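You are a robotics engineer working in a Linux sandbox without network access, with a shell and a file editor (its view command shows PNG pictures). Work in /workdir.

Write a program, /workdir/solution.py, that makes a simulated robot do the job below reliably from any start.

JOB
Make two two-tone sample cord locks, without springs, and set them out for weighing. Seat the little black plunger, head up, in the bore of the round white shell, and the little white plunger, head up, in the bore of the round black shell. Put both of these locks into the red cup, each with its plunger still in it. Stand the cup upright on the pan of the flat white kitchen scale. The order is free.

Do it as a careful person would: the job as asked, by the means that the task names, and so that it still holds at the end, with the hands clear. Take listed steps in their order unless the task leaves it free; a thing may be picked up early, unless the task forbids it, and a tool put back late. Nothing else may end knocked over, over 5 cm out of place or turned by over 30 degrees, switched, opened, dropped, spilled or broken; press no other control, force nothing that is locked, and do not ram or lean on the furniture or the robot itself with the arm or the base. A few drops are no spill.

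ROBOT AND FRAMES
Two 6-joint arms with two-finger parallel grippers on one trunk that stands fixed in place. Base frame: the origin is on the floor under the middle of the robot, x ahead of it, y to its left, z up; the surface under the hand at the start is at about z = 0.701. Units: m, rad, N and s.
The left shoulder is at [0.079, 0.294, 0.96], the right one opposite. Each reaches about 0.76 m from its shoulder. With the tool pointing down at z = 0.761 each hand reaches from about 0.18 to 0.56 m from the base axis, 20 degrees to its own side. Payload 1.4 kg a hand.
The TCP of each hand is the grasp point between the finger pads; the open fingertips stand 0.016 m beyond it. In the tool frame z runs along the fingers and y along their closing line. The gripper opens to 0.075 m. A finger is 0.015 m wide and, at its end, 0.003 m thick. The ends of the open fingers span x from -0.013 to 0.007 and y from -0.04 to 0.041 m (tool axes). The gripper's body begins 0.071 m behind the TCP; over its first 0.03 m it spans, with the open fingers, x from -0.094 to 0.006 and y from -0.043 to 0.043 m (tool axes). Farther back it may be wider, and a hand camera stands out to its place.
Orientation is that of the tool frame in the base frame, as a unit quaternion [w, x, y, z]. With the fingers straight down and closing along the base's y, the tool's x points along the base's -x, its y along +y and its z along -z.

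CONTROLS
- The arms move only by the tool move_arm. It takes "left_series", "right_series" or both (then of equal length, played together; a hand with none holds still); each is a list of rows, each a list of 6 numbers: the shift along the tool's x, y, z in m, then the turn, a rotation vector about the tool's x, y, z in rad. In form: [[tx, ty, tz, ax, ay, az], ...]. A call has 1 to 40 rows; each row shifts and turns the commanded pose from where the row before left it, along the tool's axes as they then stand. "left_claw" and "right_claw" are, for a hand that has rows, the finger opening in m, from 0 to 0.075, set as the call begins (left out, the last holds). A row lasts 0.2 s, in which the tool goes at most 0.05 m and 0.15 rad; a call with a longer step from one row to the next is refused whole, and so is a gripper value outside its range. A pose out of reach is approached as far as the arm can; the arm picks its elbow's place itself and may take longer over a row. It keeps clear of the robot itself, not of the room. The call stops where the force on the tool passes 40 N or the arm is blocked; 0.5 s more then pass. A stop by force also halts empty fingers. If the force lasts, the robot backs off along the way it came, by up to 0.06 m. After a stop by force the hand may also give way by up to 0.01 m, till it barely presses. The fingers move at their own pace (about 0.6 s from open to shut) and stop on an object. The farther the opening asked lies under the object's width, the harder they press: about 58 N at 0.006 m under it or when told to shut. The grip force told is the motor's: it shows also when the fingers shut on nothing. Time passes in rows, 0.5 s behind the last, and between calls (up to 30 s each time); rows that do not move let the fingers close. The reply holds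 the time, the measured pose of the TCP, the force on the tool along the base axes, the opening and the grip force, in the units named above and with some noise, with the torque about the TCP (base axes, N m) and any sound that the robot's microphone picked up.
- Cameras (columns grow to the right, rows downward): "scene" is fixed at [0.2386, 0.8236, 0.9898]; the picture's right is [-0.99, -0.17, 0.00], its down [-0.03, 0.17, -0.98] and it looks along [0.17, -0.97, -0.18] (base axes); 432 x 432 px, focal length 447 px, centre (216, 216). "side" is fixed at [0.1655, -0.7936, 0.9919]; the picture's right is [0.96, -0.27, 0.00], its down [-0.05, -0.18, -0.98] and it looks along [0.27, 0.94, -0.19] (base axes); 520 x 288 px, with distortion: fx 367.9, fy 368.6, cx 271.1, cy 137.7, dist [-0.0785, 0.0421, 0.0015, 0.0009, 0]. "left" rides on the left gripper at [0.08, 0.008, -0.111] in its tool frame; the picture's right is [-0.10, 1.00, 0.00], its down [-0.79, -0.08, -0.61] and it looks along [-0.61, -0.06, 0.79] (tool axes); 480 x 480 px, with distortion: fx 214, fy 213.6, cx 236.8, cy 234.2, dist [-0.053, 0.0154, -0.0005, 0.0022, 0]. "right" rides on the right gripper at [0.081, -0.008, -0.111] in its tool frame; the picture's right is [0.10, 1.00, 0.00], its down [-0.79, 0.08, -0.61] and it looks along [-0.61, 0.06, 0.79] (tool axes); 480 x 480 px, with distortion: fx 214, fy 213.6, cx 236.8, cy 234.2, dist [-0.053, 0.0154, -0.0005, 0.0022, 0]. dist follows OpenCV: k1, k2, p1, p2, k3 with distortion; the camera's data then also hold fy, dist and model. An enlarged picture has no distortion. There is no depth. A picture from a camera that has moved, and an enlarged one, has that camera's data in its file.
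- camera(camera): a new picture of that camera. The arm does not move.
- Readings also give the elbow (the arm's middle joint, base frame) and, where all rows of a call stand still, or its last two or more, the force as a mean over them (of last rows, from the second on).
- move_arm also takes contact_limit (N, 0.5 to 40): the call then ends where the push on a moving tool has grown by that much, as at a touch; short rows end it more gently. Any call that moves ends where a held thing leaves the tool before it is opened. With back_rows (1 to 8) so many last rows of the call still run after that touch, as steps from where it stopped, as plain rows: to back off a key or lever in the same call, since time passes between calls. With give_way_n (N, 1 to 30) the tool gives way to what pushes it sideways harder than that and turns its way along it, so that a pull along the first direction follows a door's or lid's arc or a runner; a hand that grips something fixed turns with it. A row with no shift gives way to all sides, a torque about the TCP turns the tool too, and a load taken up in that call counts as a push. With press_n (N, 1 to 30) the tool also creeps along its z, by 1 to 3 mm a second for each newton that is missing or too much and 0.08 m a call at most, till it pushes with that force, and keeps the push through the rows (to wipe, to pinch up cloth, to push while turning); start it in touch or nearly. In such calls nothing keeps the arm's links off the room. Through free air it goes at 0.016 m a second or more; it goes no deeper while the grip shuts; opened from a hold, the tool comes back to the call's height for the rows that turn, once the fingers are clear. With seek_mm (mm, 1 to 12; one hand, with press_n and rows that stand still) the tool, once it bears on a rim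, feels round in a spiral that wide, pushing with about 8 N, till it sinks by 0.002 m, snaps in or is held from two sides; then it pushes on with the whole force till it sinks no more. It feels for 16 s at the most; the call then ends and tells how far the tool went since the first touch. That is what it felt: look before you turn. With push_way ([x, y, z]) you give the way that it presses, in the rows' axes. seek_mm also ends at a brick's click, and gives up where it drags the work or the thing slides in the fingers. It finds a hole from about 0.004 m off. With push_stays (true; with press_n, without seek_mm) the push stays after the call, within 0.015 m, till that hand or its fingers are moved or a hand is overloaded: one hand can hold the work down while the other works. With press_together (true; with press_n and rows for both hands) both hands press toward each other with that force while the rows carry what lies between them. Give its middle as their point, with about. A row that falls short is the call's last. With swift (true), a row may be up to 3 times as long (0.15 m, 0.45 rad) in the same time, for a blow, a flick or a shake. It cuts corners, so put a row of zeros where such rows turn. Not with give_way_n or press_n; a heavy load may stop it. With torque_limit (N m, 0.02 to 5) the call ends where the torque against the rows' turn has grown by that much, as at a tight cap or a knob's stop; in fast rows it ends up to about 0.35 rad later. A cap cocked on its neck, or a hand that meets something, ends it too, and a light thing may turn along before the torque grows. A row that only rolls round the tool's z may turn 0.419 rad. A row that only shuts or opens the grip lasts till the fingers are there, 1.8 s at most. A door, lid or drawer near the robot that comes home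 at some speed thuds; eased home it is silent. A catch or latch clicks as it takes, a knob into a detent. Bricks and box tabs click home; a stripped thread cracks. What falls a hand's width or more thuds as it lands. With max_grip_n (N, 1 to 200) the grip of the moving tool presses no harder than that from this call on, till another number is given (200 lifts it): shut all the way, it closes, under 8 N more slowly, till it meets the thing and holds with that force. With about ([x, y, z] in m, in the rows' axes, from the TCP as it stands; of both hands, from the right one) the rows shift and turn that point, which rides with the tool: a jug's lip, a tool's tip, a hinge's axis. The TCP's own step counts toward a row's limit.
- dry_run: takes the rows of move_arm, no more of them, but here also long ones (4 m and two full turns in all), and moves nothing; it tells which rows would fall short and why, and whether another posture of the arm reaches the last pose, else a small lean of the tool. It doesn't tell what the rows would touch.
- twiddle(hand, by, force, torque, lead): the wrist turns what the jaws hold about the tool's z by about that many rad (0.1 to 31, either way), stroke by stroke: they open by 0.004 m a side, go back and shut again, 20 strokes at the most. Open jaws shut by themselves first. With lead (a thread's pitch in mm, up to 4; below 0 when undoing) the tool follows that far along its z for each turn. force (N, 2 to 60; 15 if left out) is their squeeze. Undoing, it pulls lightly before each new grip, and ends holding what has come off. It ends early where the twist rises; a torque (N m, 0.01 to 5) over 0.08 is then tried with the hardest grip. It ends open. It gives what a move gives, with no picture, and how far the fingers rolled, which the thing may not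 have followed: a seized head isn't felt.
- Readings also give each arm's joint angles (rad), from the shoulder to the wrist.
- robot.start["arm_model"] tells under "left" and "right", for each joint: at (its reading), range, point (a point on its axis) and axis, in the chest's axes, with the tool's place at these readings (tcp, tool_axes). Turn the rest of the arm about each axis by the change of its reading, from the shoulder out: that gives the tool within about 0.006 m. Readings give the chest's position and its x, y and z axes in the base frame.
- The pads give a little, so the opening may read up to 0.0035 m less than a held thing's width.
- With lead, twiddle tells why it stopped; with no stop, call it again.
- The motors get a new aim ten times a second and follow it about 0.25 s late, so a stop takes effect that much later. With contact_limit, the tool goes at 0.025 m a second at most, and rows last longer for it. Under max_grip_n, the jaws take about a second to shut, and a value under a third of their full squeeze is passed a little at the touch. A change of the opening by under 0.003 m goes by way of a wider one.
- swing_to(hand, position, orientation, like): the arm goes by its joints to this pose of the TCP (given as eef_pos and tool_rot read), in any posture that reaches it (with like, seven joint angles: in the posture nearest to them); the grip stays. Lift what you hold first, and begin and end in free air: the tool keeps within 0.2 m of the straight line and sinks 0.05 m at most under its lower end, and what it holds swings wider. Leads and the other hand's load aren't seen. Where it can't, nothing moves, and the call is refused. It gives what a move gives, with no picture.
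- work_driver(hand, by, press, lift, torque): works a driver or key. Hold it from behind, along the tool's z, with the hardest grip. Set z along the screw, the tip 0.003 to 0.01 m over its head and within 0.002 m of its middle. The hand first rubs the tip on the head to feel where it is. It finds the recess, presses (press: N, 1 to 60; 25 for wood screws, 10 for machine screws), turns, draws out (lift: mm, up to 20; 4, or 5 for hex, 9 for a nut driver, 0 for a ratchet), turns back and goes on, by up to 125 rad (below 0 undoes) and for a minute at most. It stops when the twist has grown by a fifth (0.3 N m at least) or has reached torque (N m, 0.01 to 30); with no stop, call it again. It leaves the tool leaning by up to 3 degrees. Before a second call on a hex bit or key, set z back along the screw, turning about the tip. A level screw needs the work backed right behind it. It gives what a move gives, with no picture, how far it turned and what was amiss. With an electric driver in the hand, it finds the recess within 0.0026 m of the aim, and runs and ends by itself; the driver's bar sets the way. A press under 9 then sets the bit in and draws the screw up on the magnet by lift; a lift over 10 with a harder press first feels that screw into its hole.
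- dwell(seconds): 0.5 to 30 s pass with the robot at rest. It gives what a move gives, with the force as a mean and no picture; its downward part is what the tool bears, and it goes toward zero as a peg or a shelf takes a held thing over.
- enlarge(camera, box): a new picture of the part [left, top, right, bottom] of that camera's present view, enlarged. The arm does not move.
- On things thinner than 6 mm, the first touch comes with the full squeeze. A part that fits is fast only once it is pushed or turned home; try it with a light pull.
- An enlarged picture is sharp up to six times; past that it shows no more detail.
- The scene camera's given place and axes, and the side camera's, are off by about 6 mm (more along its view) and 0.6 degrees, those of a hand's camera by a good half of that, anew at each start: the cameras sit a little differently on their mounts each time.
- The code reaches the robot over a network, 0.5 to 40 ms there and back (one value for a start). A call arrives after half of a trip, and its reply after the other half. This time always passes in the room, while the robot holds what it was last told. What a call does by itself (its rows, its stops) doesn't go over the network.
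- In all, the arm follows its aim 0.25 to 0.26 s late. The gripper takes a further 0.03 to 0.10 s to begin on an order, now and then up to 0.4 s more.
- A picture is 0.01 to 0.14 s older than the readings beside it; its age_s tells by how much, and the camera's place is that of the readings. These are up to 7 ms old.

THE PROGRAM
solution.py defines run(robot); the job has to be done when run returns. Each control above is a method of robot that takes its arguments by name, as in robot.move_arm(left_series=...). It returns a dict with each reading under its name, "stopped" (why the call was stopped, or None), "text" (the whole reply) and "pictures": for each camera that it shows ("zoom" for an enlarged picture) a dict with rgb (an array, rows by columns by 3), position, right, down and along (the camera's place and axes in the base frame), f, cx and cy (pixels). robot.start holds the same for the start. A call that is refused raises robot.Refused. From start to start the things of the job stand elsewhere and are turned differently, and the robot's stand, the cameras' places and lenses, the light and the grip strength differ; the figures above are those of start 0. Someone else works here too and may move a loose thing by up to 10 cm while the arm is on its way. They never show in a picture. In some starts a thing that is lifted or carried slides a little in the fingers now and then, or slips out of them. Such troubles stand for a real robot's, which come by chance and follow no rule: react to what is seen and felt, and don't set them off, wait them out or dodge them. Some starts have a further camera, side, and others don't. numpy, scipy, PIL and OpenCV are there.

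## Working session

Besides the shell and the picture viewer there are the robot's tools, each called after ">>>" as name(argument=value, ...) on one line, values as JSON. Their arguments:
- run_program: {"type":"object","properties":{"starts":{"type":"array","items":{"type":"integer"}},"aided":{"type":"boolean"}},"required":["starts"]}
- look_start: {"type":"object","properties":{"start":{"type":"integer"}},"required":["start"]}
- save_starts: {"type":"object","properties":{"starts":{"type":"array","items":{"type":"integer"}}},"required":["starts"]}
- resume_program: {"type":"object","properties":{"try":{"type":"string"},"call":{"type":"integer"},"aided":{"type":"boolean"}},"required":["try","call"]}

Start 0 reads:
clock: 0.0
left_eef_pos: [0.3437, 0.1922, 0.9578]
left_tool_rot: [-0.002, 0.0, 1.0, -0.001]
left_contact_force: [-0.3, 0.1, -0.5]
left_ft_torque: [-0.02, -0.03, -0.01]
left_opening: 0.075
left_grip_force: 0.1
left_joint angles: [0.316, 0.284, 0.0, 1.588, 1.271, 1.567, 0.316]
left_elbow: [0.149, 0.271, 1.2129]
right_eef_pos: [0.2704, -0.0382, 0.9989]
right_tool_rot: [0.001, -0.002, 1.0, -0.003]
right_contact_force: [-0.1, -0.4, 0.1]
right_ft_torque: [-0.03, 0.02, 0.0]
right_opening: 0.075
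right_grip_force: 0.2
right_joint angles: [0.803, 0.37, 0.0, 1.311, 1.464, 1.576, 0.799]
right_elbow: [0.14, -0.2171, 1.2061]
chest position: [-0.0001, 0.0002, 0.96]
chest axes: [[1.0, 0.0, 0.0], [0.0, 1.0, 0.0], [0.0, 0.0, 1.0]]
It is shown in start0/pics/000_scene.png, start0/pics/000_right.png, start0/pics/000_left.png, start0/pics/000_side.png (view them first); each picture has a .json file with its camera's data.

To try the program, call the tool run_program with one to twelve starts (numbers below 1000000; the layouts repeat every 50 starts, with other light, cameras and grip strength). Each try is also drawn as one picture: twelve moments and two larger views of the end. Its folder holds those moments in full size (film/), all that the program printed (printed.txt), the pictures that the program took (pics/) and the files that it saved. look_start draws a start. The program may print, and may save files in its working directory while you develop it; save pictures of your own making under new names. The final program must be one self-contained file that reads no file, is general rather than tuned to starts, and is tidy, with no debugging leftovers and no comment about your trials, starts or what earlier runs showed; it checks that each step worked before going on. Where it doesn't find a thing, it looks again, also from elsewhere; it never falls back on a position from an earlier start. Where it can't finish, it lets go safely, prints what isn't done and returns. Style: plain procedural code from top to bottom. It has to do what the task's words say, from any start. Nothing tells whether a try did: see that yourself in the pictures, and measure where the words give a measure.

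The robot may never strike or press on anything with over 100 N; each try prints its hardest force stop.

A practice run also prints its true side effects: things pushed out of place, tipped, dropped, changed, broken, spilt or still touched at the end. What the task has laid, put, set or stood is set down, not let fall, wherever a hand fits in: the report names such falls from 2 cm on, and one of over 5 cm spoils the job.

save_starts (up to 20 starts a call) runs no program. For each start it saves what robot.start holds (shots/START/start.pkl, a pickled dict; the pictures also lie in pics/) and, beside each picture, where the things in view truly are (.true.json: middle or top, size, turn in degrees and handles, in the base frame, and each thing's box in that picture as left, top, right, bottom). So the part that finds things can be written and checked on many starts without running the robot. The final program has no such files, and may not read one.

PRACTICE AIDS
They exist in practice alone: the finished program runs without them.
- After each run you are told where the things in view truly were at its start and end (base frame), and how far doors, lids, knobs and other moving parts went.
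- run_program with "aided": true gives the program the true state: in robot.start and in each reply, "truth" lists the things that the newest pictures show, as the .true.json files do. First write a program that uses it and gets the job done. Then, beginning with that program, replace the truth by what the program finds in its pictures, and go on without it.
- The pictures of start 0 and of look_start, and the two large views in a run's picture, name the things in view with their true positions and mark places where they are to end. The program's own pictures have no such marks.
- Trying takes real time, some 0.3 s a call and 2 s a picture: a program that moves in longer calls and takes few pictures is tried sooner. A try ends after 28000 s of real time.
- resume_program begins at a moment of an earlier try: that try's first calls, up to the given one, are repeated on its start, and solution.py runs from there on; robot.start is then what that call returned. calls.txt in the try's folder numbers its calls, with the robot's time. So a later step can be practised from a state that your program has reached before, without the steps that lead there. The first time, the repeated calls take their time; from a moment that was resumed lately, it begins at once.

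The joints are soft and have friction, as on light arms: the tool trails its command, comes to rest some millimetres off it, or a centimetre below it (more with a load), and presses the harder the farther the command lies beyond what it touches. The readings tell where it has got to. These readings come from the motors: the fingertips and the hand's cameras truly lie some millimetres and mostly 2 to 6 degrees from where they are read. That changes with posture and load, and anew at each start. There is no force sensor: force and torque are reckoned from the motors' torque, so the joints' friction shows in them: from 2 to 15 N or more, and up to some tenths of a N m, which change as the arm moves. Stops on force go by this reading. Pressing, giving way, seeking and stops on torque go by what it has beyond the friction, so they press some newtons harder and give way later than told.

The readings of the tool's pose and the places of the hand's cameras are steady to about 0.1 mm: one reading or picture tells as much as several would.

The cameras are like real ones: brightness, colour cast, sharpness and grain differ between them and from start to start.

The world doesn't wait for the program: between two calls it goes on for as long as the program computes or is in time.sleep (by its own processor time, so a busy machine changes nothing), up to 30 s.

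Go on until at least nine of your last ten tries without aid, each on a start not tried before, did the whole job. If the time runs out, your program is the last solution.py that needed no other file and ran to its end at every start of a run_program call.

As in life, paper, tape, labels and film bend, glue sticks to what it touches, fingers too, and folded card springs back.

```bash
cd /workdir; ls -laR . | head -50; cat start0/pics/*.json; nproc; free -g; python3 --version; pip list 2>/dev/null
```

```text
.:
total 16
drwxr-xr-x  4 agent agent 4096 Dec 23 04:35 .
drwxr-xr-x 22 root  root  4096 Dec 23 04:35 ..
drwxr-xr-x  2 agent agent 4096 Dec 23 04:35 pics
drwxr-xr-x  3 agent agent 4096 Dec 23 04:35 start0

./pics:
total 8
drwxr-xr-x 2 agent agent 4096 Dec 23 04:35 .
drwxr-xr-x 4 agent agent 4096 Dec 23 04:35 ..

./start0:
total 12
drwxr-xr-x 3 agent agent 4096 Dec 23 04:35 .
drwxr-xr-x 4 agent agent 4096 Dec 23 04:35 ..
drwxr-xr-x 2 agent agent 4096 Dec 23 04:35 pics

./start0/pics:
total 1264
drwxr-xr-x 2 agent agent   4096 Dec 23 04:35 .
drwxr-xr-x 3 agent agent   4096 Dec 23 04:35 ..
-rw-r--r-- 1 agent agent    273 Jan  1  1970 000_left.json
-rw-r--r-- 1 agent agent 385570 Jan  1  1970 000_left.png
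-rw-r--r-- 1 agent agent    274 Jan  1  1970 000_right.json
-rw-r--r-- 1 agent agent 362532 Jan  1  1970 000_right.png
-rw-r--r-- 1 agent agent    199 Jan  1  1970 000_scene.json
-rw-r--r-- 1 agent agent 298884 Jan  1  1970 000_scene.png
-rw-r--r-- 1 agent agent    275 Jan  1  1970 000_side.json
-rw-r--r-- 1 agent agent 216964 Jan  1  1970 000_side.png
{"position": [0.2642, 0.2, 1.0694], "right": [0.0966, 0.9953, -0.002], "down": [0.7895, -0.0754, 0.6092], "along": [0.6062, -0.0604, -0.793], "f": 214.0, "cx": 236.8, "cy": 234.2, "fy": 213.6, "dist": [-0.053, 0.0154, -0.0005, 0.0022, 0], "model": "radial", "age_s": 0.015}{"position": [0.1897, -0.0447, 1.1096], "right": [-0.1014, 0.9949, -0.004], "down": [0.7856, 0.0826, 0.6131], "along": [0.6103, 0.059, -0.79], "f": 214.0, "cx": 236.8, "cy": 234.2, "fy": 213.6, "dist": [-0.053, 0.0154, -0.0005, 0.0022, 0], "model": "radial", "age_s": 0.033}{"position": [0.2386, 0.8236, 0.9898], "right": [-0.9853, -0.1711, 0.0], "down": [-0.0302, 0.1738, -0.9843], "along": [0.1684, -0.9698, -0.1764], "f": 446.6, "cx": 216.0, "cy": 216.0, "age_s": 0.112}{"position": [0.1655, -0.7936, 0.9919], "right": [0.9618, -0.2737, 0.0], "down": [-0.0509, -0.179, -0.9825], "along": [0.2689, 0.945, -0.1861], "f": 367.9, "cx": 271.1, "cy": 137.7, "fy": 368.6, "dist": [-0.0785, 0.0421, 0.0015, 0.0009, 0], "model": "radial", "age_s": 0.071}2
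               total        used        free      shared  buff/cache   available
Mem:               3           0           3           0           0           3
Swap:              0           0           0
Python 3.13.15
```

View /workdir/start0/pics/000_scene.png

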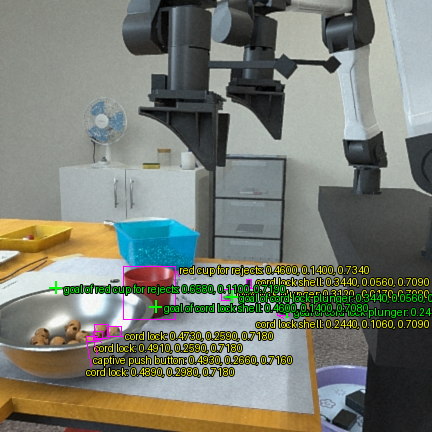

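View /workdir/start0/pics/000_right.png

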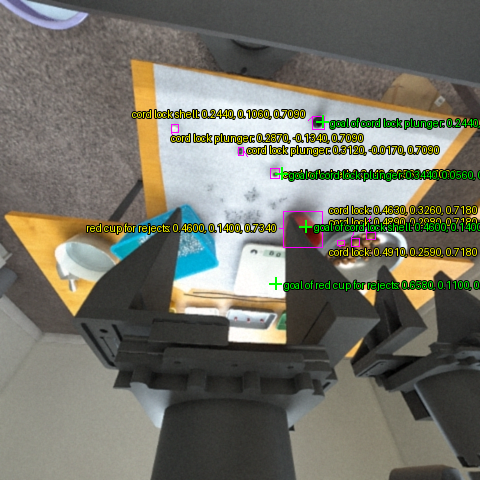

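View /workdir/start0/pics/000_left.png

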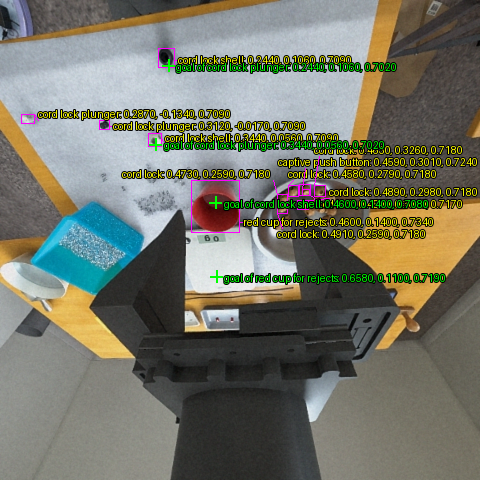

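View /workdir/start0/pics/000_side.png

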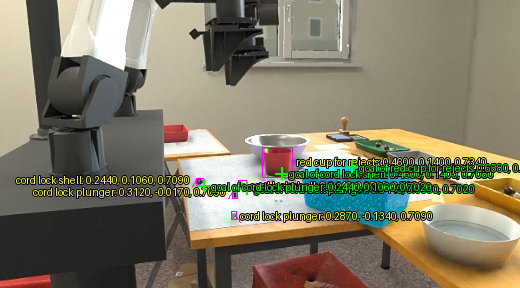

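>>> save_starts(starts=[0,1,2,3,4,5,6,7,8,9,10,11,12,13,14,15,16,17,18,19])

```text
shots/0: start.pkl, pics/000_scene.true.json, pics/000_right.true.json, pics/000_left.true.json, pics/000_side.true.json
shots/1: start.pkl, pics/000_scene.true.json, pics/000_right.true.json, pics/000_left.true.json, pics/000_side.true.json
shots/2: start.pkl, pics/000_scene.true.json, pics/000_right.true.json, pics/000_left.true.json, pics/000_side.true.json
shots/3: start.pkl, pics/000_scene.true.json, pics/000_right.true.json, pics/000_left.true.json, pics/000_side.true.json
shots/4: start.pkl, pics/000_scene.true.json, pics/000_right.true.json, pics/000_left.true.json, pics/000_side.true.json
shots/5: start.pkl, pics/000_scene.true.json, pics/000_right.true.json, pics/000_left.true.json, pics/000_side.true.json
shots/6: start.pkl, pics/000_scene.true.json, pics/000_right.true.json, pics/000_left.true.json, pics/000_side.true.json
shots/7: start.pkl, pics/000_scene.true.json, pics/000_right.true.json, pics/000_left.true.json, pics/000_side.true.json
shots/8: start.pkl, pics/000_scene.true.json, pics/000_right.true.json, pics/000_left.true.json, pics/000_side.true.json
shots/9: start.pkl, pics/000_scene.true.json, pics/000_right.true.json, pics/000_left.true.json, pics/000_side.true.json
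shots/10: start.pkl, pics/000_scene.true.json, pics/000_right.true.json, pics/000_left.true.json, pics/000_side.true.json
shots/11: start.pkl, pics/000_scene.true.json, pics/000_right.true.json, pics/000_left.true.json, pics/000_side.true.json
shots/12: start.pkl, pics/000_scene.true.json, pics/000_right.true.json, pics/000_left.true.json, pics/000_side.true.json
shots/13: start.pkl, pics/000_scene.true.json, pics/000_right.true.json, pics/000_left.true.json, pics/000_side.true.json
shots/14: start.pkl, pics/000_scene.true.json, pics/000_right.true.json, pics/000_left.true.json, pics/000_side.true.json
shots/15: start.pkl, pics/000_scene.true.json, pics/000_right.true.json, pics/000_left.true.json, pics/000_side.true.json
shots/16: start.pkl, pics/000_scene.true.json, pics/000_right.true.json, pics/000_left.true.json, pics/000_side.true.json
shots/17: start.pkl, pics/000_scene.true.json, pics/000_right.true.json, pics/000_left.true.json, pics/000_side.true.json
shots/18: start.pkl, pics/000_scene.true.json, pics/000_right.true.json, pics/000_left.true.json, pics/000_side.true.json
shots/19: start.pkl, pics/000_scene.true.json, pics/000_right.true.json, pics/000_left.true.json, pics/000_side.true.json
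```

```bash
cd /workdir; ls shots/0 shots/0/pics; cat shots/0/pics/000_left.true.json; python3 -c "
import pickle
d=pickle.load(open('shots/0/start.pkl','rb'))
for k,v in d.items():
    if k!='pictures': print(k,v)
for k,v in d['pictures'].items(): print(k,{a:(b if a!='rgb' else b.shape) for a,b in v.items()})
"; python3 -c "import cv2,scipy,numpy;print(cv2.__version__,scipy.__version__,numpy.__version__)"; python3 -c "import mujoco"; python3 -c "import sklearn"; python3 -c "import torch"; python3 -c "import matplotlib"; which gcc g++ cc
```

```text
shots/0:
pics
start.pkl

shots/0/pics:
000_left.json
000_left.png
000_left.true.json
000_right.json
000_right.png
000_right.true.json
000_scene.json
000_scene.png
000_scene.true.json
000_side.json
000_side.png
000_side.true.json
{"time_s": 0.0, "things": [{"name": "cord lock plunger", "centre": [0.312, -0.017, 0.709], "size": [0.01, 0.01, 0.015], "yaw": -18.0, "tilt": 0, "foot_top_z": [0.701, 0.716], "box": [99, 120, 109, 129]}, {"name": "shell bore", "top": [0.344, 0.056, 0.702], "size": [0.006, 0.006], "yaw": -69.0}, {"name": "cord lock plunger", "centre": [0.287, -0.134, 0.709], "size": [0.01, 0.01, 0.015], "yaw": 135.0, "tilt": 0, "foot_top_z": [0.701, 0.716], "box": [21, 114, 34, 123]}, {"name": "shell bore", "top": [0.244, 0.106, 0.702], "size": [0.006, 0.006], "yaw": -97.0}, {"name": "cord lock shell", "centre": [0.244, 0.106, 0.709], "size": [0.019, 0.019, 0.016], "yaw": -97.0, "tilt": 0, "foot_top_z": [0.701, 0.717], "box": [158, 48, 174, 67]}, {"name": "red cup for rejects", "centre": [0.46, 0.14, 0.734], "size": [0.082, 0.08, 0.065], "yaw": -90.0, "tilt": 0, "foot_top_z": [0.701, 0.767], "box": [191, 180, 239, 232]}, {"name": "cord lock shell", "centre": [0.344, 0.056, 0.709], "size": [0.019, 0.019, 0.016], "yaw":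 -69.0, "tilt": 0, "foot_top_z": [0.701, 0.717], "box": [148, 133, 161, 146]}, {"name": "kitchen scale pan", "top": [0.658, 0.11, 0.719], "size": [0.146, 0.14], "yaw": -90.0}, {"name": "cord lock", "centre": [0.458, 0.279, 0.718], "size": [0.019, 0.019, 0.016], "yaw": 20.0, "tilt": 104, "foot_top_z": [0.704, 0.733], "box": [288, 185, 298, 196]}, {"name": "cord lock", "centre": [0.473, 0.259, 0.718], "size": [0.019, 0.019, 0.016], "yaw": -3.0, "tilt": 103, "foot_top_z": [0.704, 0.733], "box": [277, 194, 287, 204]}, {"name": "captive push button", "centre": [0.459, 0.301, 0.724], "handles": [[0.459, 0.301, 0.73]], "moves": "slides", "axis": [0.0, 0.0, -1.0], "now": -0.0, "shut_open": [0.0, 0.003], "box": [302, 189, 309, 195]}, {"name": "cord lock", "centre": [0.491, 0.259, 0.718], "size": [0.019, 0.019, 0.016], "yaw": -14.0, "tilt": 104, "foot_top_z": [0.706, 0.731], "box": [277, 203, 287, 213]}, {"name": "cord lock", "centre": [0.459, 0.301, 0.717], "size": [0.019, 0.019, 0.016], "yaw": -157.0, "tilt": 0, "foot_top_z": [0.709, 0.724], "box": [299, 184, 310, 195]}, {"name": "captive push button", "centre": [0.493, 0.266, 0.716], "handles": [[0.494, 0.271, 0.715]], "moves": "slides", "axis": [-0.2, -0.95, 0.25], "now": -0.0, "shut_open": [0.0, 0.003]}, {"name": "cord lock", "centre": [0.489, 0.298, 0.718], "size": [0.019, 0.019, 0.016], "yaw": 122.0, "tilt": 62, "foot_top_z": [0.703, 0.733], "box": [297, 200, 308, 209]}, {"name": "cord lock", "centre": [0.463, 0.326, 0.718], "size": [0.019, 0.019, 0.016], "yaw": 151.0, "tilt": 96, "foot_top_z": [0.707, 0.728], "box": [314, 185, 325, 196]}]}stopped None
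text clock: 0.0
left_eef_pos: [0.3437, 0.1922, 0.9578]
left_tool_rot: [-0.002, 0.0, 1.0, -0.001]
left_contact_force: [-0.3, 0.1, -0.5]
left_ft_torque: [-0.02, -0.03, -0.01]
left_opening: 0.075
left_grip_force: 0.1
left_joint angles: [0.316, 0.284, 0.0, 1.588, 1.271, 1.567, 0.316]
left_elbow: [0.149, 0.271, 1.2129]
right_eef_pos: [0.2704, -0.0382, 0.9989]
right_tool_rot: [0.001, -0.002, 1.0, -0.003]
right_contact_force: [-0.1, -0.4, 0.1]
right_ft_torque: [-0.03, 0.02, 0.0]
right_opening: 0.075
right_grip_force: 0.2
right_joint angles: [0.803, 0.37, 0.0, 1.311, 1.464, 1.576, 0.799]
right_elbow: [0.14, -0.2171, 1.2061]
chest position: [-0.0001, 0.0002, 0.96]
chest axes: [[1.0, 0.0, 0.0], [0.0, 1.0, 0.0], [0.0, 0.0, 1.0]]
clock 0.0
left_eef_pos [0.3437, 0.1922, 0.9578]
left_tool_rot [-0.002, 0.0, 1.0, -0.001]
left_contact_force [-0.3, 0.1, -0.5]
left_ft_torque [-0.02, -0.03, -0.01]
left_opening 0.075
left_grip_force 0.1
left_joint angles [0.316, 0.284, 0.0, 1.588, 1.271, 1.567, 0.316]
left_elbow [0.149, 0.271, 1.2129]
right_eef_pos [0.2704, -0.0382, 0.9989]
right_tool_rot [0.001, -0.002, 1.0, -0.003]
right_contact_force [-0.1, -0.4, 0.1]
right_ft_torque [-0.03, 0.02, 0.0]
right_opening 0.075
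right_grip_force 0.2
right_joint angles [0.803, 0.37, 0.0, 1.311, 1.464, 1.576, 0.799]
right_elbow [0.14, -0.2171, 1.2061]
chest position [-0.0001, 0.0002, 0.96]
chest axes [[1.0, 0.0, 0.0], [0.0, 1.0, 0.0], [0.0, 0.0, 1.0]]
arm_model {'left': {'at': [0.31625, 0.28414, 0.0, 1.58877, 1.27147, 1.56748, 0.31625], 'range': [[-2.58309, 3.01942], [-1.53589, 2.05949], [0.0, 0.0], [0.03491, 3.05433], [-1.53589, 1.53589], [0.03491, 3.10669], [-2.05949, 2.05949]], 'point': [[0.06, 0.3, -0.0409], [0.079, 0.2938, 0.0], [0.079, 0.2938, 0.0], [0.1493, 0.2707, 0.2534], [0.3886, 0.1925, 0.2378], [0.426, 0.1803, 0.1637], [0.3883, 0.1925, 0.1285]], 'axis': [[0.0, 0.0, -1.0], [0.311, 0.9504, 0.0], [0.0, 0.0, 0.0], [0.311, 0.9504, 0.0], [0.311, 0.9504, 0.0], [0.9504, -0.311, -0.0027], [0.0036, 0.0023, 1.0]], 'slides': [False, False, False, False, False, False, False], 'tcp': [0.3438, 0.1922, -0.0023], 'tool_axes': [[-1.0, 0.0, 0.0036], [0.0, 1.0, -0.0023], [-0.0036, -0.0023, -1.0]]}, 'right': {'at': [0.80268, 0.36949, 0.0, 1.31022, 1.46346, 1.57551, 0.79988], 'range': [[-2.58309, 3.01942], [-1.53589, 2.05949], [0.0, 0.0], [0.03491, 3.05433], [-1.53589, 1.53589], [0.03491, 3.10669], [-2.05949, 2.05949]], 'point': [[0.06, -0.3, -0.0409], [0.0739, -0.2856, 0.0], [0.0739, -0.2856, 0.0], [0.1401, -0.217, 0.2462], [0.3138, -0.0372, 0.2792], [0.3412, -0.0089, 0.2051], [0.3139, -0.0374, 0.1699]], 'axis': [[0.0, 0.0, 1.0], [-0.7192, 0.6948, 0.0], [0.0, 0.0, 0.0], [-0.7192, 0.6948, 0.0], [-0.7192, 0.6948, 0.0], [-0.6948, -0.7192, 0.0016], [0.0024, -0.0044, -1.0]], 'slides': [False, False, False, False, False, False, False], 'tcp': [0.2702, -0.0381, 0.0388], 'tool_axes': [[-1.0, -0.0028, -0.0024], [-0.0028, 1.0, -0.0045], [0.0024, -0.0044, -1.0]]}}
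scene {'position': array([0.2386, 0.8236, 0.9898]), 'right': array([-0.9853, -0.1711,  0.    ]), 'down': array([-0.0302,  0.1738, -0.9843]), 'along': array([ 0.1684, -0.9698, -0.1764]), 'f': 446.6, 'cx': 216.0, 'cy': 216.0, 'age_s': 0.112, 'rgb': (432, 432, 3)}
right {'position': array([ 0.1897, -0.0447,  1.1096]), 'right': array([-0.1014,  0.9949, -0.004 ]), 'down': array([0.7856, 0.0826, 0.6131]), 'along': array([ 0.6103,  0.059 , -0.79  ]), 'f': 214.0, 'cx': 236.8, 'cy': 234.2, 'fy': 213.6, 'dist': array([-0.053 ,  0.0154, -0.0005,  0.0022,  0.    ]), 'model': 'radial', 'age_s': 0.033, 'rgb': (480, 480, 3)}
left {'position': array([0.2642, 0.2   , 1.0694]), 'right': array([ 0.0966,  0.9953, -0.002 ]), 'down': array([ 0.7895, -0.0754,  0.6092]), 'along': array([ 0.6062, -0.0604, -0.793 ]), 'f': 214.0, 'cx': 236.8, 'cy': 234.2, 'fy': 213.6, 'dist': array([-0.053 ,  0.0154, -0.0005,  0.0022,  0.    ]), 'model': 'radial', 'age_s': 0.015, 'rgb': (480, 480, 3)}
side {'position': array([ 0.1655, -0.7936,  0.9919]), 'right': array([ 0.9618, -0.2737,  0.    ]), 'down': array([-0.0509, -0.179 , -0.9825]), 'along': array([ 0.2689,  0.945 , -0.1861]), 'f': 367.9, 'cx': 271.1, 'cy': 137.7, 'fy': 368.6, 'dist': array([-0.0785,  0.0421,  0.0015,  0.0009,  0.    ]), 'model': 'radial', 'age_s': 0.071, 'rgb': (288, 520, 3)}
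4.12.0 1.16.1 2.3.5Traceback (most recent call last):
  File "<string>", line 1, in <module>
    import sklearn
ModuleNotFoundError: No module named 'sklearn'
Traceback (most recent call last):
  File "<string>", line 1, in <module>
    import torch
ModuleNotFoundError: No module named 'torch'
Traceback (most recent call last):
  File "<string>", line 1, in <module>
    import matplotlib
ModuleNotFoundError: No module named 'matplotlib'
which: no gcc in (/usr/local/sbin:/usr/local/bin:/usr/sbin:/usr/bin:/sbin:/bin)
which: no g++ in (/usr/local/sbin:/usr/local/bin:/usr/sbin:/usr/bin:/sbin:/bin)
which: no cc in (/usr/local/sbin:/usr/local/bin:/usr/sbin:/usr/bin:/sbin:/bin)
```

>>> save_starts(starts=[20,21,22,23,24,25,26,27,28,29])

```text
shots/20: start.pkl, pics/000_scene.true.json, pics/000_right.true.json, pics/000_left.true.json, pics/000_side.true.json
shots/21: start.pkl, pics/000_scene.true.json, pics/000_right.true.json, pics/000_left.true.json, pics/000_side.true.json
shots/22: start.pkl, pics/000_scene.true.json, pics/000_right.true.json, pics/000_left.true.json, pics/000_side.true.json
shots/23: start.pkl, pics/000_scene.true.json, pics/000_right.true.json, pics/000_left.true.json, pics/000_side.true.json
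shots/24: start.pkl, pics/000_scene.true.json, pics/000_right.true.json, pics/000_left.true.json, pics/000_side.true.json
shots/25: start.pkl, pics/000_scene.true.json, pics/000_right.true.json, pics/000_left.true.json, pics/000_side.true.json
shots/26: start.pkl, pics/000_scene.true.json, pics/000_right.true.json, pics/000_left.true.json, pics/000_side.true.json
shots/27: start.pkl, pics/000_scene.true.json, pics/000_right.true.json, pics/000_left.true.json, pics/000_side.true.json
shots/28: start.pkl, pics/000_scene.true.json, pics/000_right.true.json, pics/000_left.true.json, pics/000_side.true.json
shots/29: start.pkl, pics/000_scene.true.json, pics/000_right.true.json, pics/000_left.true.json, pics/000_side.true.json
```

```bash
cd /workdir; mkdir -p dev view; cat > dev/summ.py <<'E'
import json,glob,pickle,numpy as np,cv2
for s in range(30):
    d=pickle.load(open(f'shots/{s}/start.pkl','rb'))
    things={}
    for f in glob.glob(f'shots/{s}/pics/*.true.json'):
        for t in json.load(open(f))['things']:
            p=tuple(t.get('centre',t.get('top')))
            things[(t['name'],p)]=t
    print('--',s,list(d['pictures']),'L',d['left_eef_pos'],'R',d['right_eef_pos'],'chest',d['chest position'])
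    for (n,p),t in sorted(things.items()):
        if n in('cord lock','captive push button','shell bore'): continue
        print('   ',n,p,t.get('size'),t.get('yaw'),t.get('tilt'),t.get('foot_top_z'))
E
python3 dev/summ.py
```

```text
-- 0 ['scene', 'right', 'left', 'side'] L [0.3437, 0.1922, 0.9578] R [0.2704, -0.0382, 0.9989] chest [-0.0001, 0.0002, 0.96]
    cord lock plunger (0.287, -0.134, 0.709) [0.01, 0.01, 0.015] 135.0 0 [0.701, 0.716]
    cord lock plunger (0.312, -0.017, 0.709) [0.01, 0.01, 0.015] -18.0 0 [0.701, 0.716]
    cord lock shell (0.244, 0.106, 0.709) [0.019, 0.019, 0.016] -97.0 0 [0.701, 0.717]
    cord lock shell (0.344, 0.056, 0.709) [0.019, 0.019, 0.016] -69.0 0 [0.701, 0.717]
    kitchen scale pan (0.658, 0.11, 0.719) [0.146, 0.14] -90.0 None None
    red cup for rejects (0.46, 0.14, 0.734) [0.082, 0.08, 0.065] -90.0 0 [0.701, 0.767]
-- 1 ['scene', 'right', 'left', 'side'] L [0.3225, 0.2259, 1.0038] R [0.3157, -0.1059, 0.9584] chest [0.0001, 0.0001, 0.9599]
    cord lock plunger (0.261, -0.028, 0.709) [0.01, 0.01, 0.015] -68.0 0 [0.701, 0.716]
    cord lock plunger (0.341, -0.04, 0.709) [0.01, 0.01, 0.015] -123.0 0 [0.701, 0.716]
    cord lock shell (0.316, 0.046, 0.709) [0.019, 0.019, 0.016] -124.0 0 [0.701, 0.717]
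    cord lock shell (0.368, 0.05, 0.709) [0.019, 0.019, 0.016] -14.0 0 [0.701, 0.717]
    kitchen scale pan (0.708, 0.06, 0.719) [0.146, 0.14] -90.0 None None
    red cup for rejects (0.51, 0.09, 0.734) [0.082, 0.08, 0.065] -90.0 0 [0.701, 0.767]
-- 2 ['scene', 'right', 'left', 'side'] L [0.3258, 0.225, 0.9578] R [0.2578, -0.0829, 0.9977] chest [-0.0001, 0.0, 0.9601]
    cord lock plunger (0.303, 0.046, 0.709) [0.01, 0.01, 0.015] 101.0 0 [0.701, 0.716]
    cord lock plunger (0.333, -0.121, 0.709) [0.01, 0.01, 0.015] 163.0 0 [0.701, 0.716]
    cord lock shell (0.396, 0.047, 0.709) [0.019, 0.019, 0.016] 139.0 0 [0.701, 0.717]
    cord lock shell (0.44, 0.181, 0.709) [0.019, 0.019, 0.016] -18.0 0 [0.701, 0.717]
    kitchen scale pan (0.708, 0.11, 0.719) [0.146, 0.14] -90.0 None None
    red cup for rejects (0.51, 0.14, 0.734) [0.082, 0.08, 0.065] -90.0 0 [0.701, 0.767]
-- 3 ['scene', 'right', 'left', 'side'] L [0.3116, 0.3054, 1.0004] R [0.2722, 0.0034, 0.958] chest [-0.0001, 0.0, 0.96]
    cord lock plunger (0.269, -0.068, 0.709) [0.01, 0.01, 0.015] -19.0 0 [0.701, 0.716]
    cord lock plunger (0.282, 0.036, 0.709) [0.01, 0.01, 0.015] -89.0 0 [0.701, 0.716]
    cord lock shell (0.288, 0.262, 0.709) [0.019, 0.019, 0.016] 109.0 0 [0.701, 0.717]
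    cord lock shell (0.399, 0.109, 0.709) [0.019, 0.019, 0.016] 107.0 0 [0.701, 0.717]
    kitchen scale pan (0.708, 0.16, 0.719) [0.146, 0.14] -90.0 None None
    red cup for rejects (0.51, 0.19, 0.734) [0.082, 0.08, 0.065] -90.0 0 [0.701, 0.767]
-- 4 ['scene', 'right', 'left', 'side'] L [0.32, 0.3773, 0.9579] R [0.3092, -0.3775, 0.9557] chest [0.0, -0.0002, 0.96]
    cord lock plunger (0.288, -0.077, 0.709) [0.01, 0.01, 0.015] -18.0 0 [0.701, 0.716]
    cord lock plunger (0.298, 0.069, 0.709) [0.01, 0.01, 0.015] -80.0 0 [0.701, 0.716]
    cord lock shell (0.245, 0.185, 0.709) [0.019, 0.019, 0.016] -74.0 0 [0.701, 0.717]
    cord lock shell (0.319, 0.193, 0.709) [0.019, 0.019, 0.016] -51.0 0 [0.701, 0.717]
    kitchen scale pan (0.658, 0.16, 0.719) [0.146, 0.14] -90.0 None None
    red cup for rejects (0.47, 0.197, 0.734) [0.082, 0.08, 0.065] -179.0 0 [0.701, 0.767]
-- 5 ['scene', 'right', 'left', 'side'] L [0.3238, 0.2984, 1.0288] R [0.271, -0.0221, 0.959] chest [0.0003, 0.0001, 0.9602]
    cord lock plunger (0.283, -0.115, 0.709) [0.01, 0.01, 0.015] -14.0 0 [0.701, 0.716]
    cord lock plunger (0.394, -0.016, 0.709) [0.01, 0.01, 0.015] 123.0 0 [0.701, 0.716]
    cord lock shell (0.269, 0.084, 0.709) [0.019, 0.019, 0.016] 10.0 0 [0.701, 0.717]
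    cord lock shell (0.289, 0.236, 0.709) [0.019, 0.019, 0.016] -1.0 0 [0.701, 0.717]
    kitchen scale pan (0.658, 0.11, 0.719) [0.146, 0.14] -90.0 None None
    red cup for rejects (0.428, 0.148, 0.734) [0.082, 0.08, 0.065] 95.0 0 [0.701, 0.767]
-- 6 ['scene', 'right', 'left', 'side'] L [0.3136, 0.2403, 0.9586] R [0.3209, -0.0886, 0.9586] chest [-0.0, -0.0002, 0.9601]
    cord lock plunger (0.272, -0.01, 0.709) [0.01, 0.01, 0.015] 53.0 0 [0.701, 0.716]
    cord lock plunger (0.445, -0.139, 0.709) [0.01, 0.01, 0.015] 155.0 0 [0.701, 0.716]
    cord lock shell (0.353, 0.225, 0.709) [0.019, 0.019, 0.016] 18.0 0 [0.701, 0.717]
    cord lock shell (0.411, 0.072, 0.709) [0.019, 0.019, 0.016] -118.0 0 [0.701, 0.717]
    kitchen scale pan (0.708, 0.06, 0.719) [0.146, 0.14] -90.0 None None
    red cup for rejects (0.515, 0.093, 0.734) [0.082, 0.08, 0.065] -168.0 0 [0.701, 0.767]
-- 7 ['scene', 'right', 'left', 'side'] L [0.2878, 0.2687, 1.0256] R [0.2704, -0.0272, 0.9892] chest [0.0, 0.0001, 0.9599]
    cord lock plunger (0.272, -0.117, 0.709) [0.01, 0.01, 0.015] 126.0 0 [0.701, 0.716]
    cord lock plunger (0.369, 0.043, 0.709) [0.01, 0.01, 0.015] 41.0 0 [0.701, 0.716]
    cord lock shell (0.219, 0.205, 0.709) [0.019, 0.019, 0.016] 95.0 0 [0.701, 0.717]
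    cord lock shell (0.29, 0.1, 0.709) [0.019, 0.019, 0.016] -127.0 0 [0.701, 0.717]
    kitchen scale pan (0.658, 0.11, 0.719) [0.146, 0.14] -90.0 None None
    red cup for rejects (0.46, 0.14, 0.734) [0.082, 0.08, 0.065] -90.0 0 [0.701, 0.767]
-- 8 ['scene', 'right', 'left', 'side'] L [0.3522, 0.3696, 0.9581] R [0.2729, -0.0171, 0.958] chest [0.0002, -0.0, 0.96]
    cord lock plunger (0.309, 0.151, 0.709) [0.01, 0.01, 0.015] 69.0 0 [0.701, 0.716]
    cord lock plunger (0.316, -0.08, 0.709) [0.01, 0.01, 0.015] 68.0 0 [0.701, 0.716]
    cord lock shell (0.351, 0.27, 0.709) [0.019, 0.019, 0.016] -83.0 0 [0.701, 0.717]
    cord lock shell (0.392, 0.222, 0.709) [0.019, 0.019, 0.016] 142.0 0 [0.701, 0.717]
    kitchen scale pan (0.658, 0.16, 0.719) [0.146, 0.14] -90.0 None None
    red cup for rejects (0.46, 0.19, 0.734) [0.082, 0.08, 0.065] -90.0 0 [0.701, 0.767]
-- 9 ['scene', 'right', 'left', 'side'] L [0.3319, 0.2159, 0.9577] R [0.3119, -0.1171, 0.9585] chest [0.0001, 0.0, 0.9601]
    cord lock plunger (0.237, -0.058, 0.709) [0.01, 0.01, 0.015] 128.0 0 [0.701, 0.716]
    cord lock plunger (0.257, -0.146, 0.709) [0.01, 0.01, 0.015] 53.0 0 [0.701, 0.716]
    cord lock shell (0.312, 0.214, 0.709) [0.019, 0.019, 0.016] 48.0 0 [0.701, 0.717]
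    cord lock shell (0.315, -0.101, 0.709) [0.019, 0.019, 0.016] -89.0 0 [0.701, 0.717]
    kitchen scale pan (0.658, 0.06, 0.719) [0.146, 0.14] -90.0 None None
    red cup for rejects (0.329, 0.116, 0.734) [0.082, 0.08, 0.065] -109.0 0 [0.701, 0.767]
-- 10 ['scene', 'right', 'left', 'side'] L [0.2768, 0.283, 1.0281] R [0.2707, -0.0404, 0.9993] chest [0.0001, 0.0, 0.9599]
    cord lock plunger (0.4, 0.125, 0.709) [0.01, 0.01, 0.015] -18.0 0 [0.701, 0.716]
    cord lock plunger (0.419, -0.004, 0.709) [0.01, 0.01, 0.015] -129.0 0 [0.701, 0.716]
    cord lock shell (0.326, 0.039, 0.709) [0.019, 0.019, 0.016] 23.0 0 [0.701, 0.717]
    cord lock shell (0.374, 0.22, 0.709) [0.019, 0.019, 0.016] -7.0 0 [0.701, 0.717]
    kitchen scale pan (0.708, 0.16, 0.719) [0.146, 0.14] -90.0 None None
    red cup for rejects (0.507, 0.196, 0.734) [0.082, 0.08, 0.065] 168.0 0 [0.701, 0.767]
-- 11 ['scene', 'right', 'left', 'side'] L [0.2699, 0.2886, 1.0244] R [0.272, -0.0047, 0.9811] chest [-0.0001, 0.0001, 0.96]
    cord lock plunger (0.353, 0.014, 0.709) [0.01, 0.01, 0.015] 17.0 0 [0.701, 0.716]
    cord lock plunger (0.396, -0.046, 0.709) [0.01, 0.01, 0.015] -180.0 0 [0.701, 0.716]
    cord lock shell (0.23, 0.154, 0.709) [0.019, 0.019, 0.016] -173.0 0 [0.701, 0.717]
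    cord lock shell (0.25, 0.228, 0.709) [0.019, 0.019, 0.016] 165.0 0 [0.701, 0.717]
    kitchen scale pan (0.658, 0.16, 0.719) [0.146, 0.14] -90.0 None None
    red cup for rejects (0.473, 0.197, 0.734) [0.082, 0.08, 0.065] 91.0 0 [0.701, 0.767]
-- 12 ['scene', 'right', 'left', 'side'] L [0.3351, 0.2116, 0.9577] R [0.2673, -0.0706, 1.0169] chest [-0.0001, 0.0, 0.9599]
    cord lock plunger (0.261, -0.037, 0.709) [0.01, 0.01, 0.015] 9.0 0 [0.701, 0.716]
    cord lock plunger (0.36, -0.022, 0.709) [0.01, 0.01, 0.015] 104.0 0 [0.701, 0.716]
    cord lock shell (0.356, 0.17, 0.709) [0.019, 0.019, 0.016] -40.0 0 [0.701, 0.717]
    cord lock shell (0.395, 0.102, 0.709) [0.019, 0.019, 0.016] 139.0 0 [0.701, 0.717]
    kitchen scale pan (0.708, 0.06, 0.719) [0.146, 0.14] -90.0 None None
    red cup for rejects (0.51, 0.09, 0.734) [0.082, 0.08, 0.065] -90.0 0 [0.701, 0.767]
-- 13 ['scene', 'right', 'left', 'side'] L [0.2872, 0.2709, 1.0045] R [0.2718, -0.0062, 0.9804] chest [0.0001, -0.0, 0.9601]
    cord lock plunger (0.264, 0.092, 0.709) [0.01, 0.01, 0.015] 23.0 0 [0.701, 0.716]
    cord lock plunger (0.3, 0.005, 0.709) [0.01, 0.01, 0.015] -19.0 0 [0.701, 0.716]
    cord lock shell (0.221, 0.215, 0.709) [0.019, 0.019, 0.016] 79.0 0 [0.701, 0.717]
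    cord lock shell (0.334, 0.161, 0.709) [0.019, 0.019, 0.016] -160.0 0 [0.701, 0.717]
    kitchen scale pan (0.658, 0.16, 0.719) [0.146, 0.14] -90.0 None None
    red cup for rejects (0.46, 0.19, 0.734) [0.082, 0.08, 0.065] -90.0 0 [0.701, 0.767]
-- 14 ['scene', 'right', 'left', 'side'] L [0.3109, 0.2425, 1.023] R [0.2924, -0.4142, 0.9562] chest [0.0, 0.0002, 0.9601]
    cord lock plunger (0.341, -0.051, 0.709) [0.01, 0.01, 0.015] -107.0 0 [0.701, 0.716]
    cord lock plunger (0.392, -0.095, 0.709) [0.01, 0.01, 0.015] 44.0 0 [0.701, 0.716]
    cord lock shell (0.255, 0.074, 0.709) [0.019, 0.019, 0.016] -133.0 0 [0.701, 0.717]
    cord lock shell (0.328, 0.167, 0.709) [0.019, 0.019, 0.016] -57.0 0 [0.701, 0.717]
    kitchen scale pan (0.658, 0.11, 0.719) [0.146, 0.14] -90.0 None None
    red cup for rejects (0.46, 0.14, 0.734) [0.082, 0.08, 0.065] -90.0 0 [0.701, 0.767]
-- 15 ['scene', 'right', 'left', 'side'] L [0.3056, 0.1312, 0.9584] R [0.3125, -0.108, 0.9586] chest [0.0, -0.0001, 0.9601]
    cord lock plunger (0.347, -0.022, 0.709) [0.01, 0.01, 0.015] 87.0 0 [0.701, 0.716]
    cord lock plunger (0.424, -0.153, 0.709) [0.01, 0.01, 0.015] 146.0 0 [0.701, 0.716]
    cord lock shell (0.311, 0.036, 0.709) [0.019, 0.019, 0.016] -74.0 0 [0.701, 0.717]
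    cord lock shell (0.397, 0.071, 0.709) [0.019, 0.019, 0.016] -145.0 0 [0.701, 0.717]
    kitchen scale pan (0.708, 0.06, 0.719) [0.146, 0.14] -90.0 None None
    red cup for rejects (0.51, 0.09, 0.734) [0.082, 0.08, 0.065] -90.0 0 [0.701, 0.767]
-- 16 ['scene', 'right', 'left', 'side'] L [0.285, 0.2736, 1.0154] R [0.2715, 0.0159, 0.9824] chest [0.0, 0.0, 0.9601]
    cord lock plunger (0.339, 0.126, 0.709) [0.01, 0.01, 0.015] 121.0 0 [0.701, 0.716]
    cord lock plunger (0.352, -0.087, 0.709) [0.01, 0.01, 0.015] 111.0 0 [0.701, 0.716]
    cord lock shell (0.282, 0.296, 0.709) [0.019, 0.019, 0.016] 45.0 0 [0.701, 0.717]
    cord lock shell (0.336, 0.253, 0.709) [0.019, 0.019, 0.016] 66.0 0 [0.701, 0.717]
    kitchen scale pan (0.658, 0.16, 0.719) [0.146, 0.14] -90.0 None None
    red cup for rejects (0.46, 0.19, 0.734) [0.082, 0.08, 0.065] -90.0 0 [0.701, 0.767]
-- 17 ['scene', 'right', 'left', 'side'] L [0.316, 0.2346, 0.9575] R [0.2649, -0.0602, 0.9589] chest [0.0, 0.0001, 0.9601]
    cord lock plunger (0.224, -0.101, 0.709) [0.01, 0.01, 0.015] -81.0 0 [0.701, 0.716]
    cord lock plunger (0.288, -0.057, 0.709) [0.01, 0.01, 0.015] -177.0 0 [0.701, 0.716]
    cord lock shell (0.236, 0.139, 0.709) [0.019, 0.019, 0.016] -72.0 0 [0.701, 0.717]
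    cord lock shell (0.354, 0.049, 0.709) [0.019, 0.019, 0.016] -52.0 0 [0.701, 0.717]
    kitchen scale pan (0.658, 0.11, 0.719) [0.146, 0.14] -90.0 None None
    red cup for rejects (0.46, 0.14, 0.734) [0.082, 0.08, 0.065] -90.0 0 [0.701, 0.767]
-- 18 ['scene', 'right', 'left', 'side'] L [0.2793, 0.1823, 1.0191] R [0.3075, -0.1284, 0.9785] chest [0.0001, -0.0002, 0.9599]
    cord lock plunger (0.248, 0.003, 0.709) [0.01, 0.01, 0.015] 90.0 0 [0.701, 0.716]
    cord lock plunger (0.352, -0.114, 0.709) [0.01, 0.01, 0.015] -66.0 0 [0.701, 0.716]
    cord lock shell (0.346, 0.115, 0.709) [0.019, 0.019, 0.016] -3.0 0 [0.701, 0.717]
    cord lock shell (0.361, -0.057, 0.709) [0.019, 0.019, 0.016] -22.0 0 [0.701, 0.717]
    kitchen scale pan (0.658, 0.06, 0.719) [0.146, 0.14] -90.0 None None
    plastic box (0.541, -0.2, 0.74) [0.19, 0.145, 0.078] -57.0 0 [0.701, 0.779]
    red cup for rejects (0.436, 0.099, 0.734) [0.082, 0.08, 0.065] 178.0 0 [0.701, 0.767]
-- 19 ['scene', 'right', 'left', 'side'] L [0.2965, 0.2612, 0.9575] R [0.2711, -0.0369, 0.9909] chest [-0.0001, 0.0002, 0.96]
    cord lock plunger (0.307, 0.01, 0.709) [0.01, 0.01, 0.015] 49.0 0 [0.701, 0.716]
    cord lock plunger (0.337, -0.12, 0.709) [0.01, 0.01, 0.015] -81.0 0 [0.701, 0.716]
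    cord lock shell (0.268, 0.169, 0.709) [0.019, 0.019, 0.016] -119.0 0 [0.701, 0.717]
    cord lock shell (0.41, 0.182, 0.709) [0.019, 0.019, 0.016] -5.0 0 [0.701, 0.717]
    kitchen scale pan (0.708, 0.11, 0.719) [0.146, 0.14] -90.0 None None
    red cup for rejects (0.51, 0.14, 0.734) [0.082, 0.08, 0.065] -90.0 0 [0.701, 0.767]
-- 20 ['scene', 'right', 'left', 'side'] L [0.3498, 0.1864, 0.9584] R [0.2873, -0.429, 0.9567] chest [-0.0001, -0.0002, 0.96]
    cord lock plunger (0.255, -0.042, 0.709) [0.01, 0.01, 0.015] 94.0 0 [0.701, 0.716]
    cord lock plunger (0.39, -0.149, 0.709) [0.01, 0.01, 0.015] -69.0 0 [0.701, 0.716]
    cord lock shell (0.228, 0.151, 0.709) [0.019, 0.019, 0.016] 52.0 0 [0.701, 0.717]
    cord lock shell (0.374, 0.106, 0.709) [0.019, 0.019, 0.016] 153.0 0 [0.701, 0.717]
    kitchen scale pan (0.658, 0.06, 0.719) [0.146, 0.14] -90.0 None None
    red cup for rejects (0.46, 0.09, 0.734) [0.082, 0.08, 0.065] -90.0 0 [0.701, 0.767]
-- 21 ['scene', 'right', 'left', 'side'] L [0.3693, 0.2373, 0.9586] R [0.2782, -0.4451, 0.9569] chest [-0.0001, -0.0, 0.96]
    cord lock plunger (0.276, -0.091, 0.709) [0.01, 0.01, 0.015] 149.0 0 [0.701, 0.716]
    cord lock plunger (0.344, -0.194, 0.709) [0.01, 0.01, 0.015] -152.0 0 [0.701, 0.716]
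    cord lock shell (0.372, -0.021, 0.709) [0.019, 0.019, 0.016] 96.0 0 [0.701, 0.717]
    cord lock shell (0.391, 0.194, 0.709) [0.019, 0.019, 0.016] 92.0 0 [0.701, 0.717]
    kitchen scale pan (0.708, 0.06, 0.719) [0.146, 0.14] -90.0 None None
    red cup for rejects (0.5, 0.099, 0.734) [0.082, 0.08, 0.065] -91.0 0 [0.701, 0.767]
-- 22 ['scene', 'right', 'left', 'side'] L [0.3694, 0.2055, 0.9584] R [0.3085, -0.1247, 0.9905] chest [-0.0, 0.0001, 0.9599]
    cord lock plunger (0.23, -0.115, 0.709) [0.01, 0.01, 0.015] 74.0 0 [0.701, 0.716]
    cord lock plunger (0.262, -0.199, 0.709) [0.01, 0.01, 0.015] 111.0 0 [0.701, 0.716]
    cord lock shell (0.191, 0.052, 0.709) [0.019, 0.019, 0.016] 39.0 0 [0.701, 0.717]
    cord lock shell (0.239, -0.045, 0.709) [0.019, 0.019, 0.016] -111.0 0 [0.701, 0.717]
    kitchen scale pan (0.608, 0.06, 0.719) [0.146, 0.14] -90.0 None None
    red cup for rejects (0.414, 0.091, 0.734) [0.082, 0.08, 0.065] -5.0 0 [0.701, 0.767]
-- 23 ['scene', 'right', 'left', 'side'] L [0.3205, 0.2264, 0.9572] R [0.2681, -0.0553, 0.99] chest [-0.0001, -0.0001, 0.96]
    cord lock plunger (0.301, 0.016, 0.709) [0.01, 0.01, 0.015] -27.0 0 [0.701, 0.716]
    cord lock plunger (0.306, -0.096, 0.709) [0.01, 0.01, 0.015] 97.0 0 [0.701, 0.716]
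    cord lock shell (0.223, 0.06, 0.709) [0.019, 0.019, 0.016] 132.0 0 [0.701, 0.717]
    cord lock shell (0.372, 0.162, 0.709) [0.019, 0.019, 0.016] 2.0 0 [0.701, 0.717]
    kitchen scale pan (0.658, 0.11, 0.719) [0.146, 0.14] -90.0 None None
    red cup for rejects (0.471, 0.149, 0.734) [0.082, 0.08, 0.065] -7.0 0 [0.701, 0.767]
-- 24 ['scene', 'right', 'left', 'side'] L [0.3201, 0.3819, 0.9584] R [0.2711, -0.0257, 0.9596] chest [0.0, -0.0, 0.96]
    cord lock plunger (0.302, 0.169, 0.709) [0.01, 0.01, 0.015] 87.0 0 [0.701, 0.716]
    cord lock plunger (0.318, -0.071, 0.709) [0.01, 0.01, 0.015] -176.0 0 [0.701, 0.716]
    cord lock shell (0.27, 0.128, 0.709) [0.019, 0.019, 0.016] -56.0 0 [0.701, 0.717]
    cord lock shell (0.316, 0.262, 0.709) [0.019, 0.019, 0.016] 167.0 0 [0.701, 0.717]
    kitchen scale pan (0.658, 0.16, 0.719) [0.146, 0.14] -90.0 None None
    red cup for rejects (0.46, 0.19, 0.734) [0.082, 0.08, 0.065] -90.0 0 [0.701, 0.767]
-- 25 ['scene', 'right', 'left', 'side'] L [0.3046, 0.1389, 0.9842] R [0.2766, -0.4448, 0.958] chest [-0.0, 0.0001, 0.9599]
    cord lock plunger (0.35, -0.088, 0.709) [0.01, 0.01, 0.015] -53.0 0 [0.701, 0.716]
    cord lock plunger (0.355, -0.168, 0.709) [0.01, 0.01, 0.015] -6.0 0 [0.701, 0.716]
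    cord lock shell (0.254, -0.099, 0.709) [0.019, 0.019, 0.016] -58.0 0 [0.701, 0.717]
    cord lock shell (0.311, 0.237, 0.709) [0.019, 0.019, 0.016] 77.0 0 [0.701, 0.717]
    kitchen scale pan (0.658, 0.06, 0.719) [0.146, 0.14] -90.0 None None
    red cup for rejects (0.466, 0.092, 0.734) [0.082, 0.08, 0.065] 12.0 0 [0.701, 0.767]
-- 26 ['scene', 'right', 'left', 'side'] L [0.3123, 0.2429, 1.0065] R [0.2716, -0.0206, 0.9826] chest [0.0001, -0.0, 0.96]
    cord lock plunger (0.286, -0.059, 0.709) [0.01, 0.01, 0.015] -67.0 0 [0.701, 0.716]
    cord lock plunger (0.322, 0.04, 0.709) [0.01, 0.01, 0.015] 25.0 0 [0.701, 0.716]
    cord lock shell (0.322, 0.003, 0.709) [0.019, 0.019, 0.016] 9.0 0 [0.701, 0.717]
    cord lock shell (0.373, 0.236, 0.709) [0.019, 0.019, 0.016] 152.0 0 [0.701, 0.717]
    kitchen scale pan (0.658, 0.11, 0.719) [0.146, 0.14] -90.0 None None
    red cup for rejects (0.46, 0.14, 0.734) [0.082, 0.08, 0.065] -90.0 0 [0.701, 0.767]
-- 27 ['scene', 'right', 'left', 'side'] L [0.3565, 0.1674, 0.9584] R [0.3096, -0.1169, 0.9578] chest [0.0001, 0.0001, 0.9599]
    bowl of soapy water (0.138, -0.225, 0.725) [0.148, 0.144, 0.051] 180.0 0 [0.7, 0.751]
    cord lock plunger (0.471, 0.176, 0.709) [0.01, 0.01, 0.015] -91.0 0 [0.701, 0.716]
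    cord lock plunger (0.521, 0.161, 0.709) [0.01, 0.01, 0.015] -60.0 0 [0.701, 0.716]
    cord lock shell (0.567, 0.031, 0.709) [0.019, 0.019, 0.016] 177.0 0 [0.701, 0.717]
    cord lock shell (0.59, 0.117, 0.709) [0.019, 0.019, 0.016] 47.0 0 [0.701, 0.717]
    kitchen scale (0.61, -0.24, 0.71) [0.17, 0.22, 0.018] 180.0 0 [0.701, 0.719]
    kitchen scale pan (0.61, -0.258, 0.719) [0.146, 0.14] 180.0 None None
    kitchen scale tare button (0.555, -0.154, 0.72) None None None None
    parts scoop (0.04, -0.33, 0.715) [0.149, 0.049, 0.03] -100.0 0 [0.7, 0.73]
    plastic box (0.35, -0.141, 0.74) [0.19, 0.145, 0.078] -147.0 0 [0.701, 0.779]
    red cup for rejects (0.64, -0.06, 0.734) [0.082, 0.08, 0.065] 180.0 0 [0.701, 0.767]
-- 28 ['scene', 'right', 'left', 'side'] L [0.3534, 0.1706, 0.958] R [0.3148, -0.1152, 0.9585] chest [-0.0001, 0.0, 0.9599]
    cord lock plunger (0.211, -0.165, 0.709) [0.01, 0.01, 0.015] -44.0 0 [0.701, 0.716]
    cord lock plunger (0.393, -0.076, 0.709) [0.01, 0.01, 0.015] -178.0 0 [0.701, 0.716]
    cord lock shell (0.261, 0.009, 0.709) [0.019, 0.019, 0.016] -101.0 0 [0.701, 0.717]
    cord lock shell (0.324, 0.172, 0.709) [0.019, 0.019, 0.016] -32.0 0 [0.701, 0.717]
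    kitchen scale pan (0.658, 0.06, 0.719) [0.146, 0.14] -90.0 None None
    red cup for rejects (0.46, 0.09, 0.734) [0.082, 0.08, 0.065] -90.0 0 [0.701, 0.767]
-- 29 ['scene', 'right', 'left', 'side'] L [0.3142, 0.2383, 0.9574] R [0.3243, -0.0826, 0.9585] chest [0.0001, 0.0001, 0.9601]
    cord lock plunger (0.222, -0.048, 0.709) [0.01, 0.01, 0.015] 100.0 0 [0.701, 0.716]
    cord lock plunger (0.389, -0.015, 0.709) [0.01, 0.01, 0.015] -52.0 0 [0.701, 0.716]
    cord lock shell (0.331, 0.03, 0.709) [0.019, 0.019, 0.016] -115.0 0 [0.701, 0.717]
    cord lock shell (0.368, 0.256, 0.709) [0.019, 0.019, 0.016] 19.0 0 [0.701, 0.717]
    kitchen scale pan (0.658, 0.11, 0.719) [0.146, 0.14] -90.0 None None
    red cup for rejects (0.46, 0.14, 0.734) [0.082, 0.08, 0.065] -90.0 0 [0.701, 0.767]
```

```bash
cd /workdir; cat > dev/mont.py <<'E'
import pickle,numpy as np,cv2,sys
for k in range(3):
    ims=[]
    for s in range(k*6,k*6+6):
        d=pickle.load(open(f'shots/{s}/start.pkl','rb'))
        for c in ('left','right'):
            im=d['pictures'][c]['rgb'][:380,:,::-1].copy()
            cv2.putText(im,f'{s} {c}',(5,370),0,0.7,(0,255,0),2)
            ims.append(im)
    cv2.imwrite(f'view/m{k}.png',np.vstack([np.hstack(ims[i:i+4]) for i in range(0,12,4)]))
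E
python3 dev/mont.py
```

```text
(no output)
```

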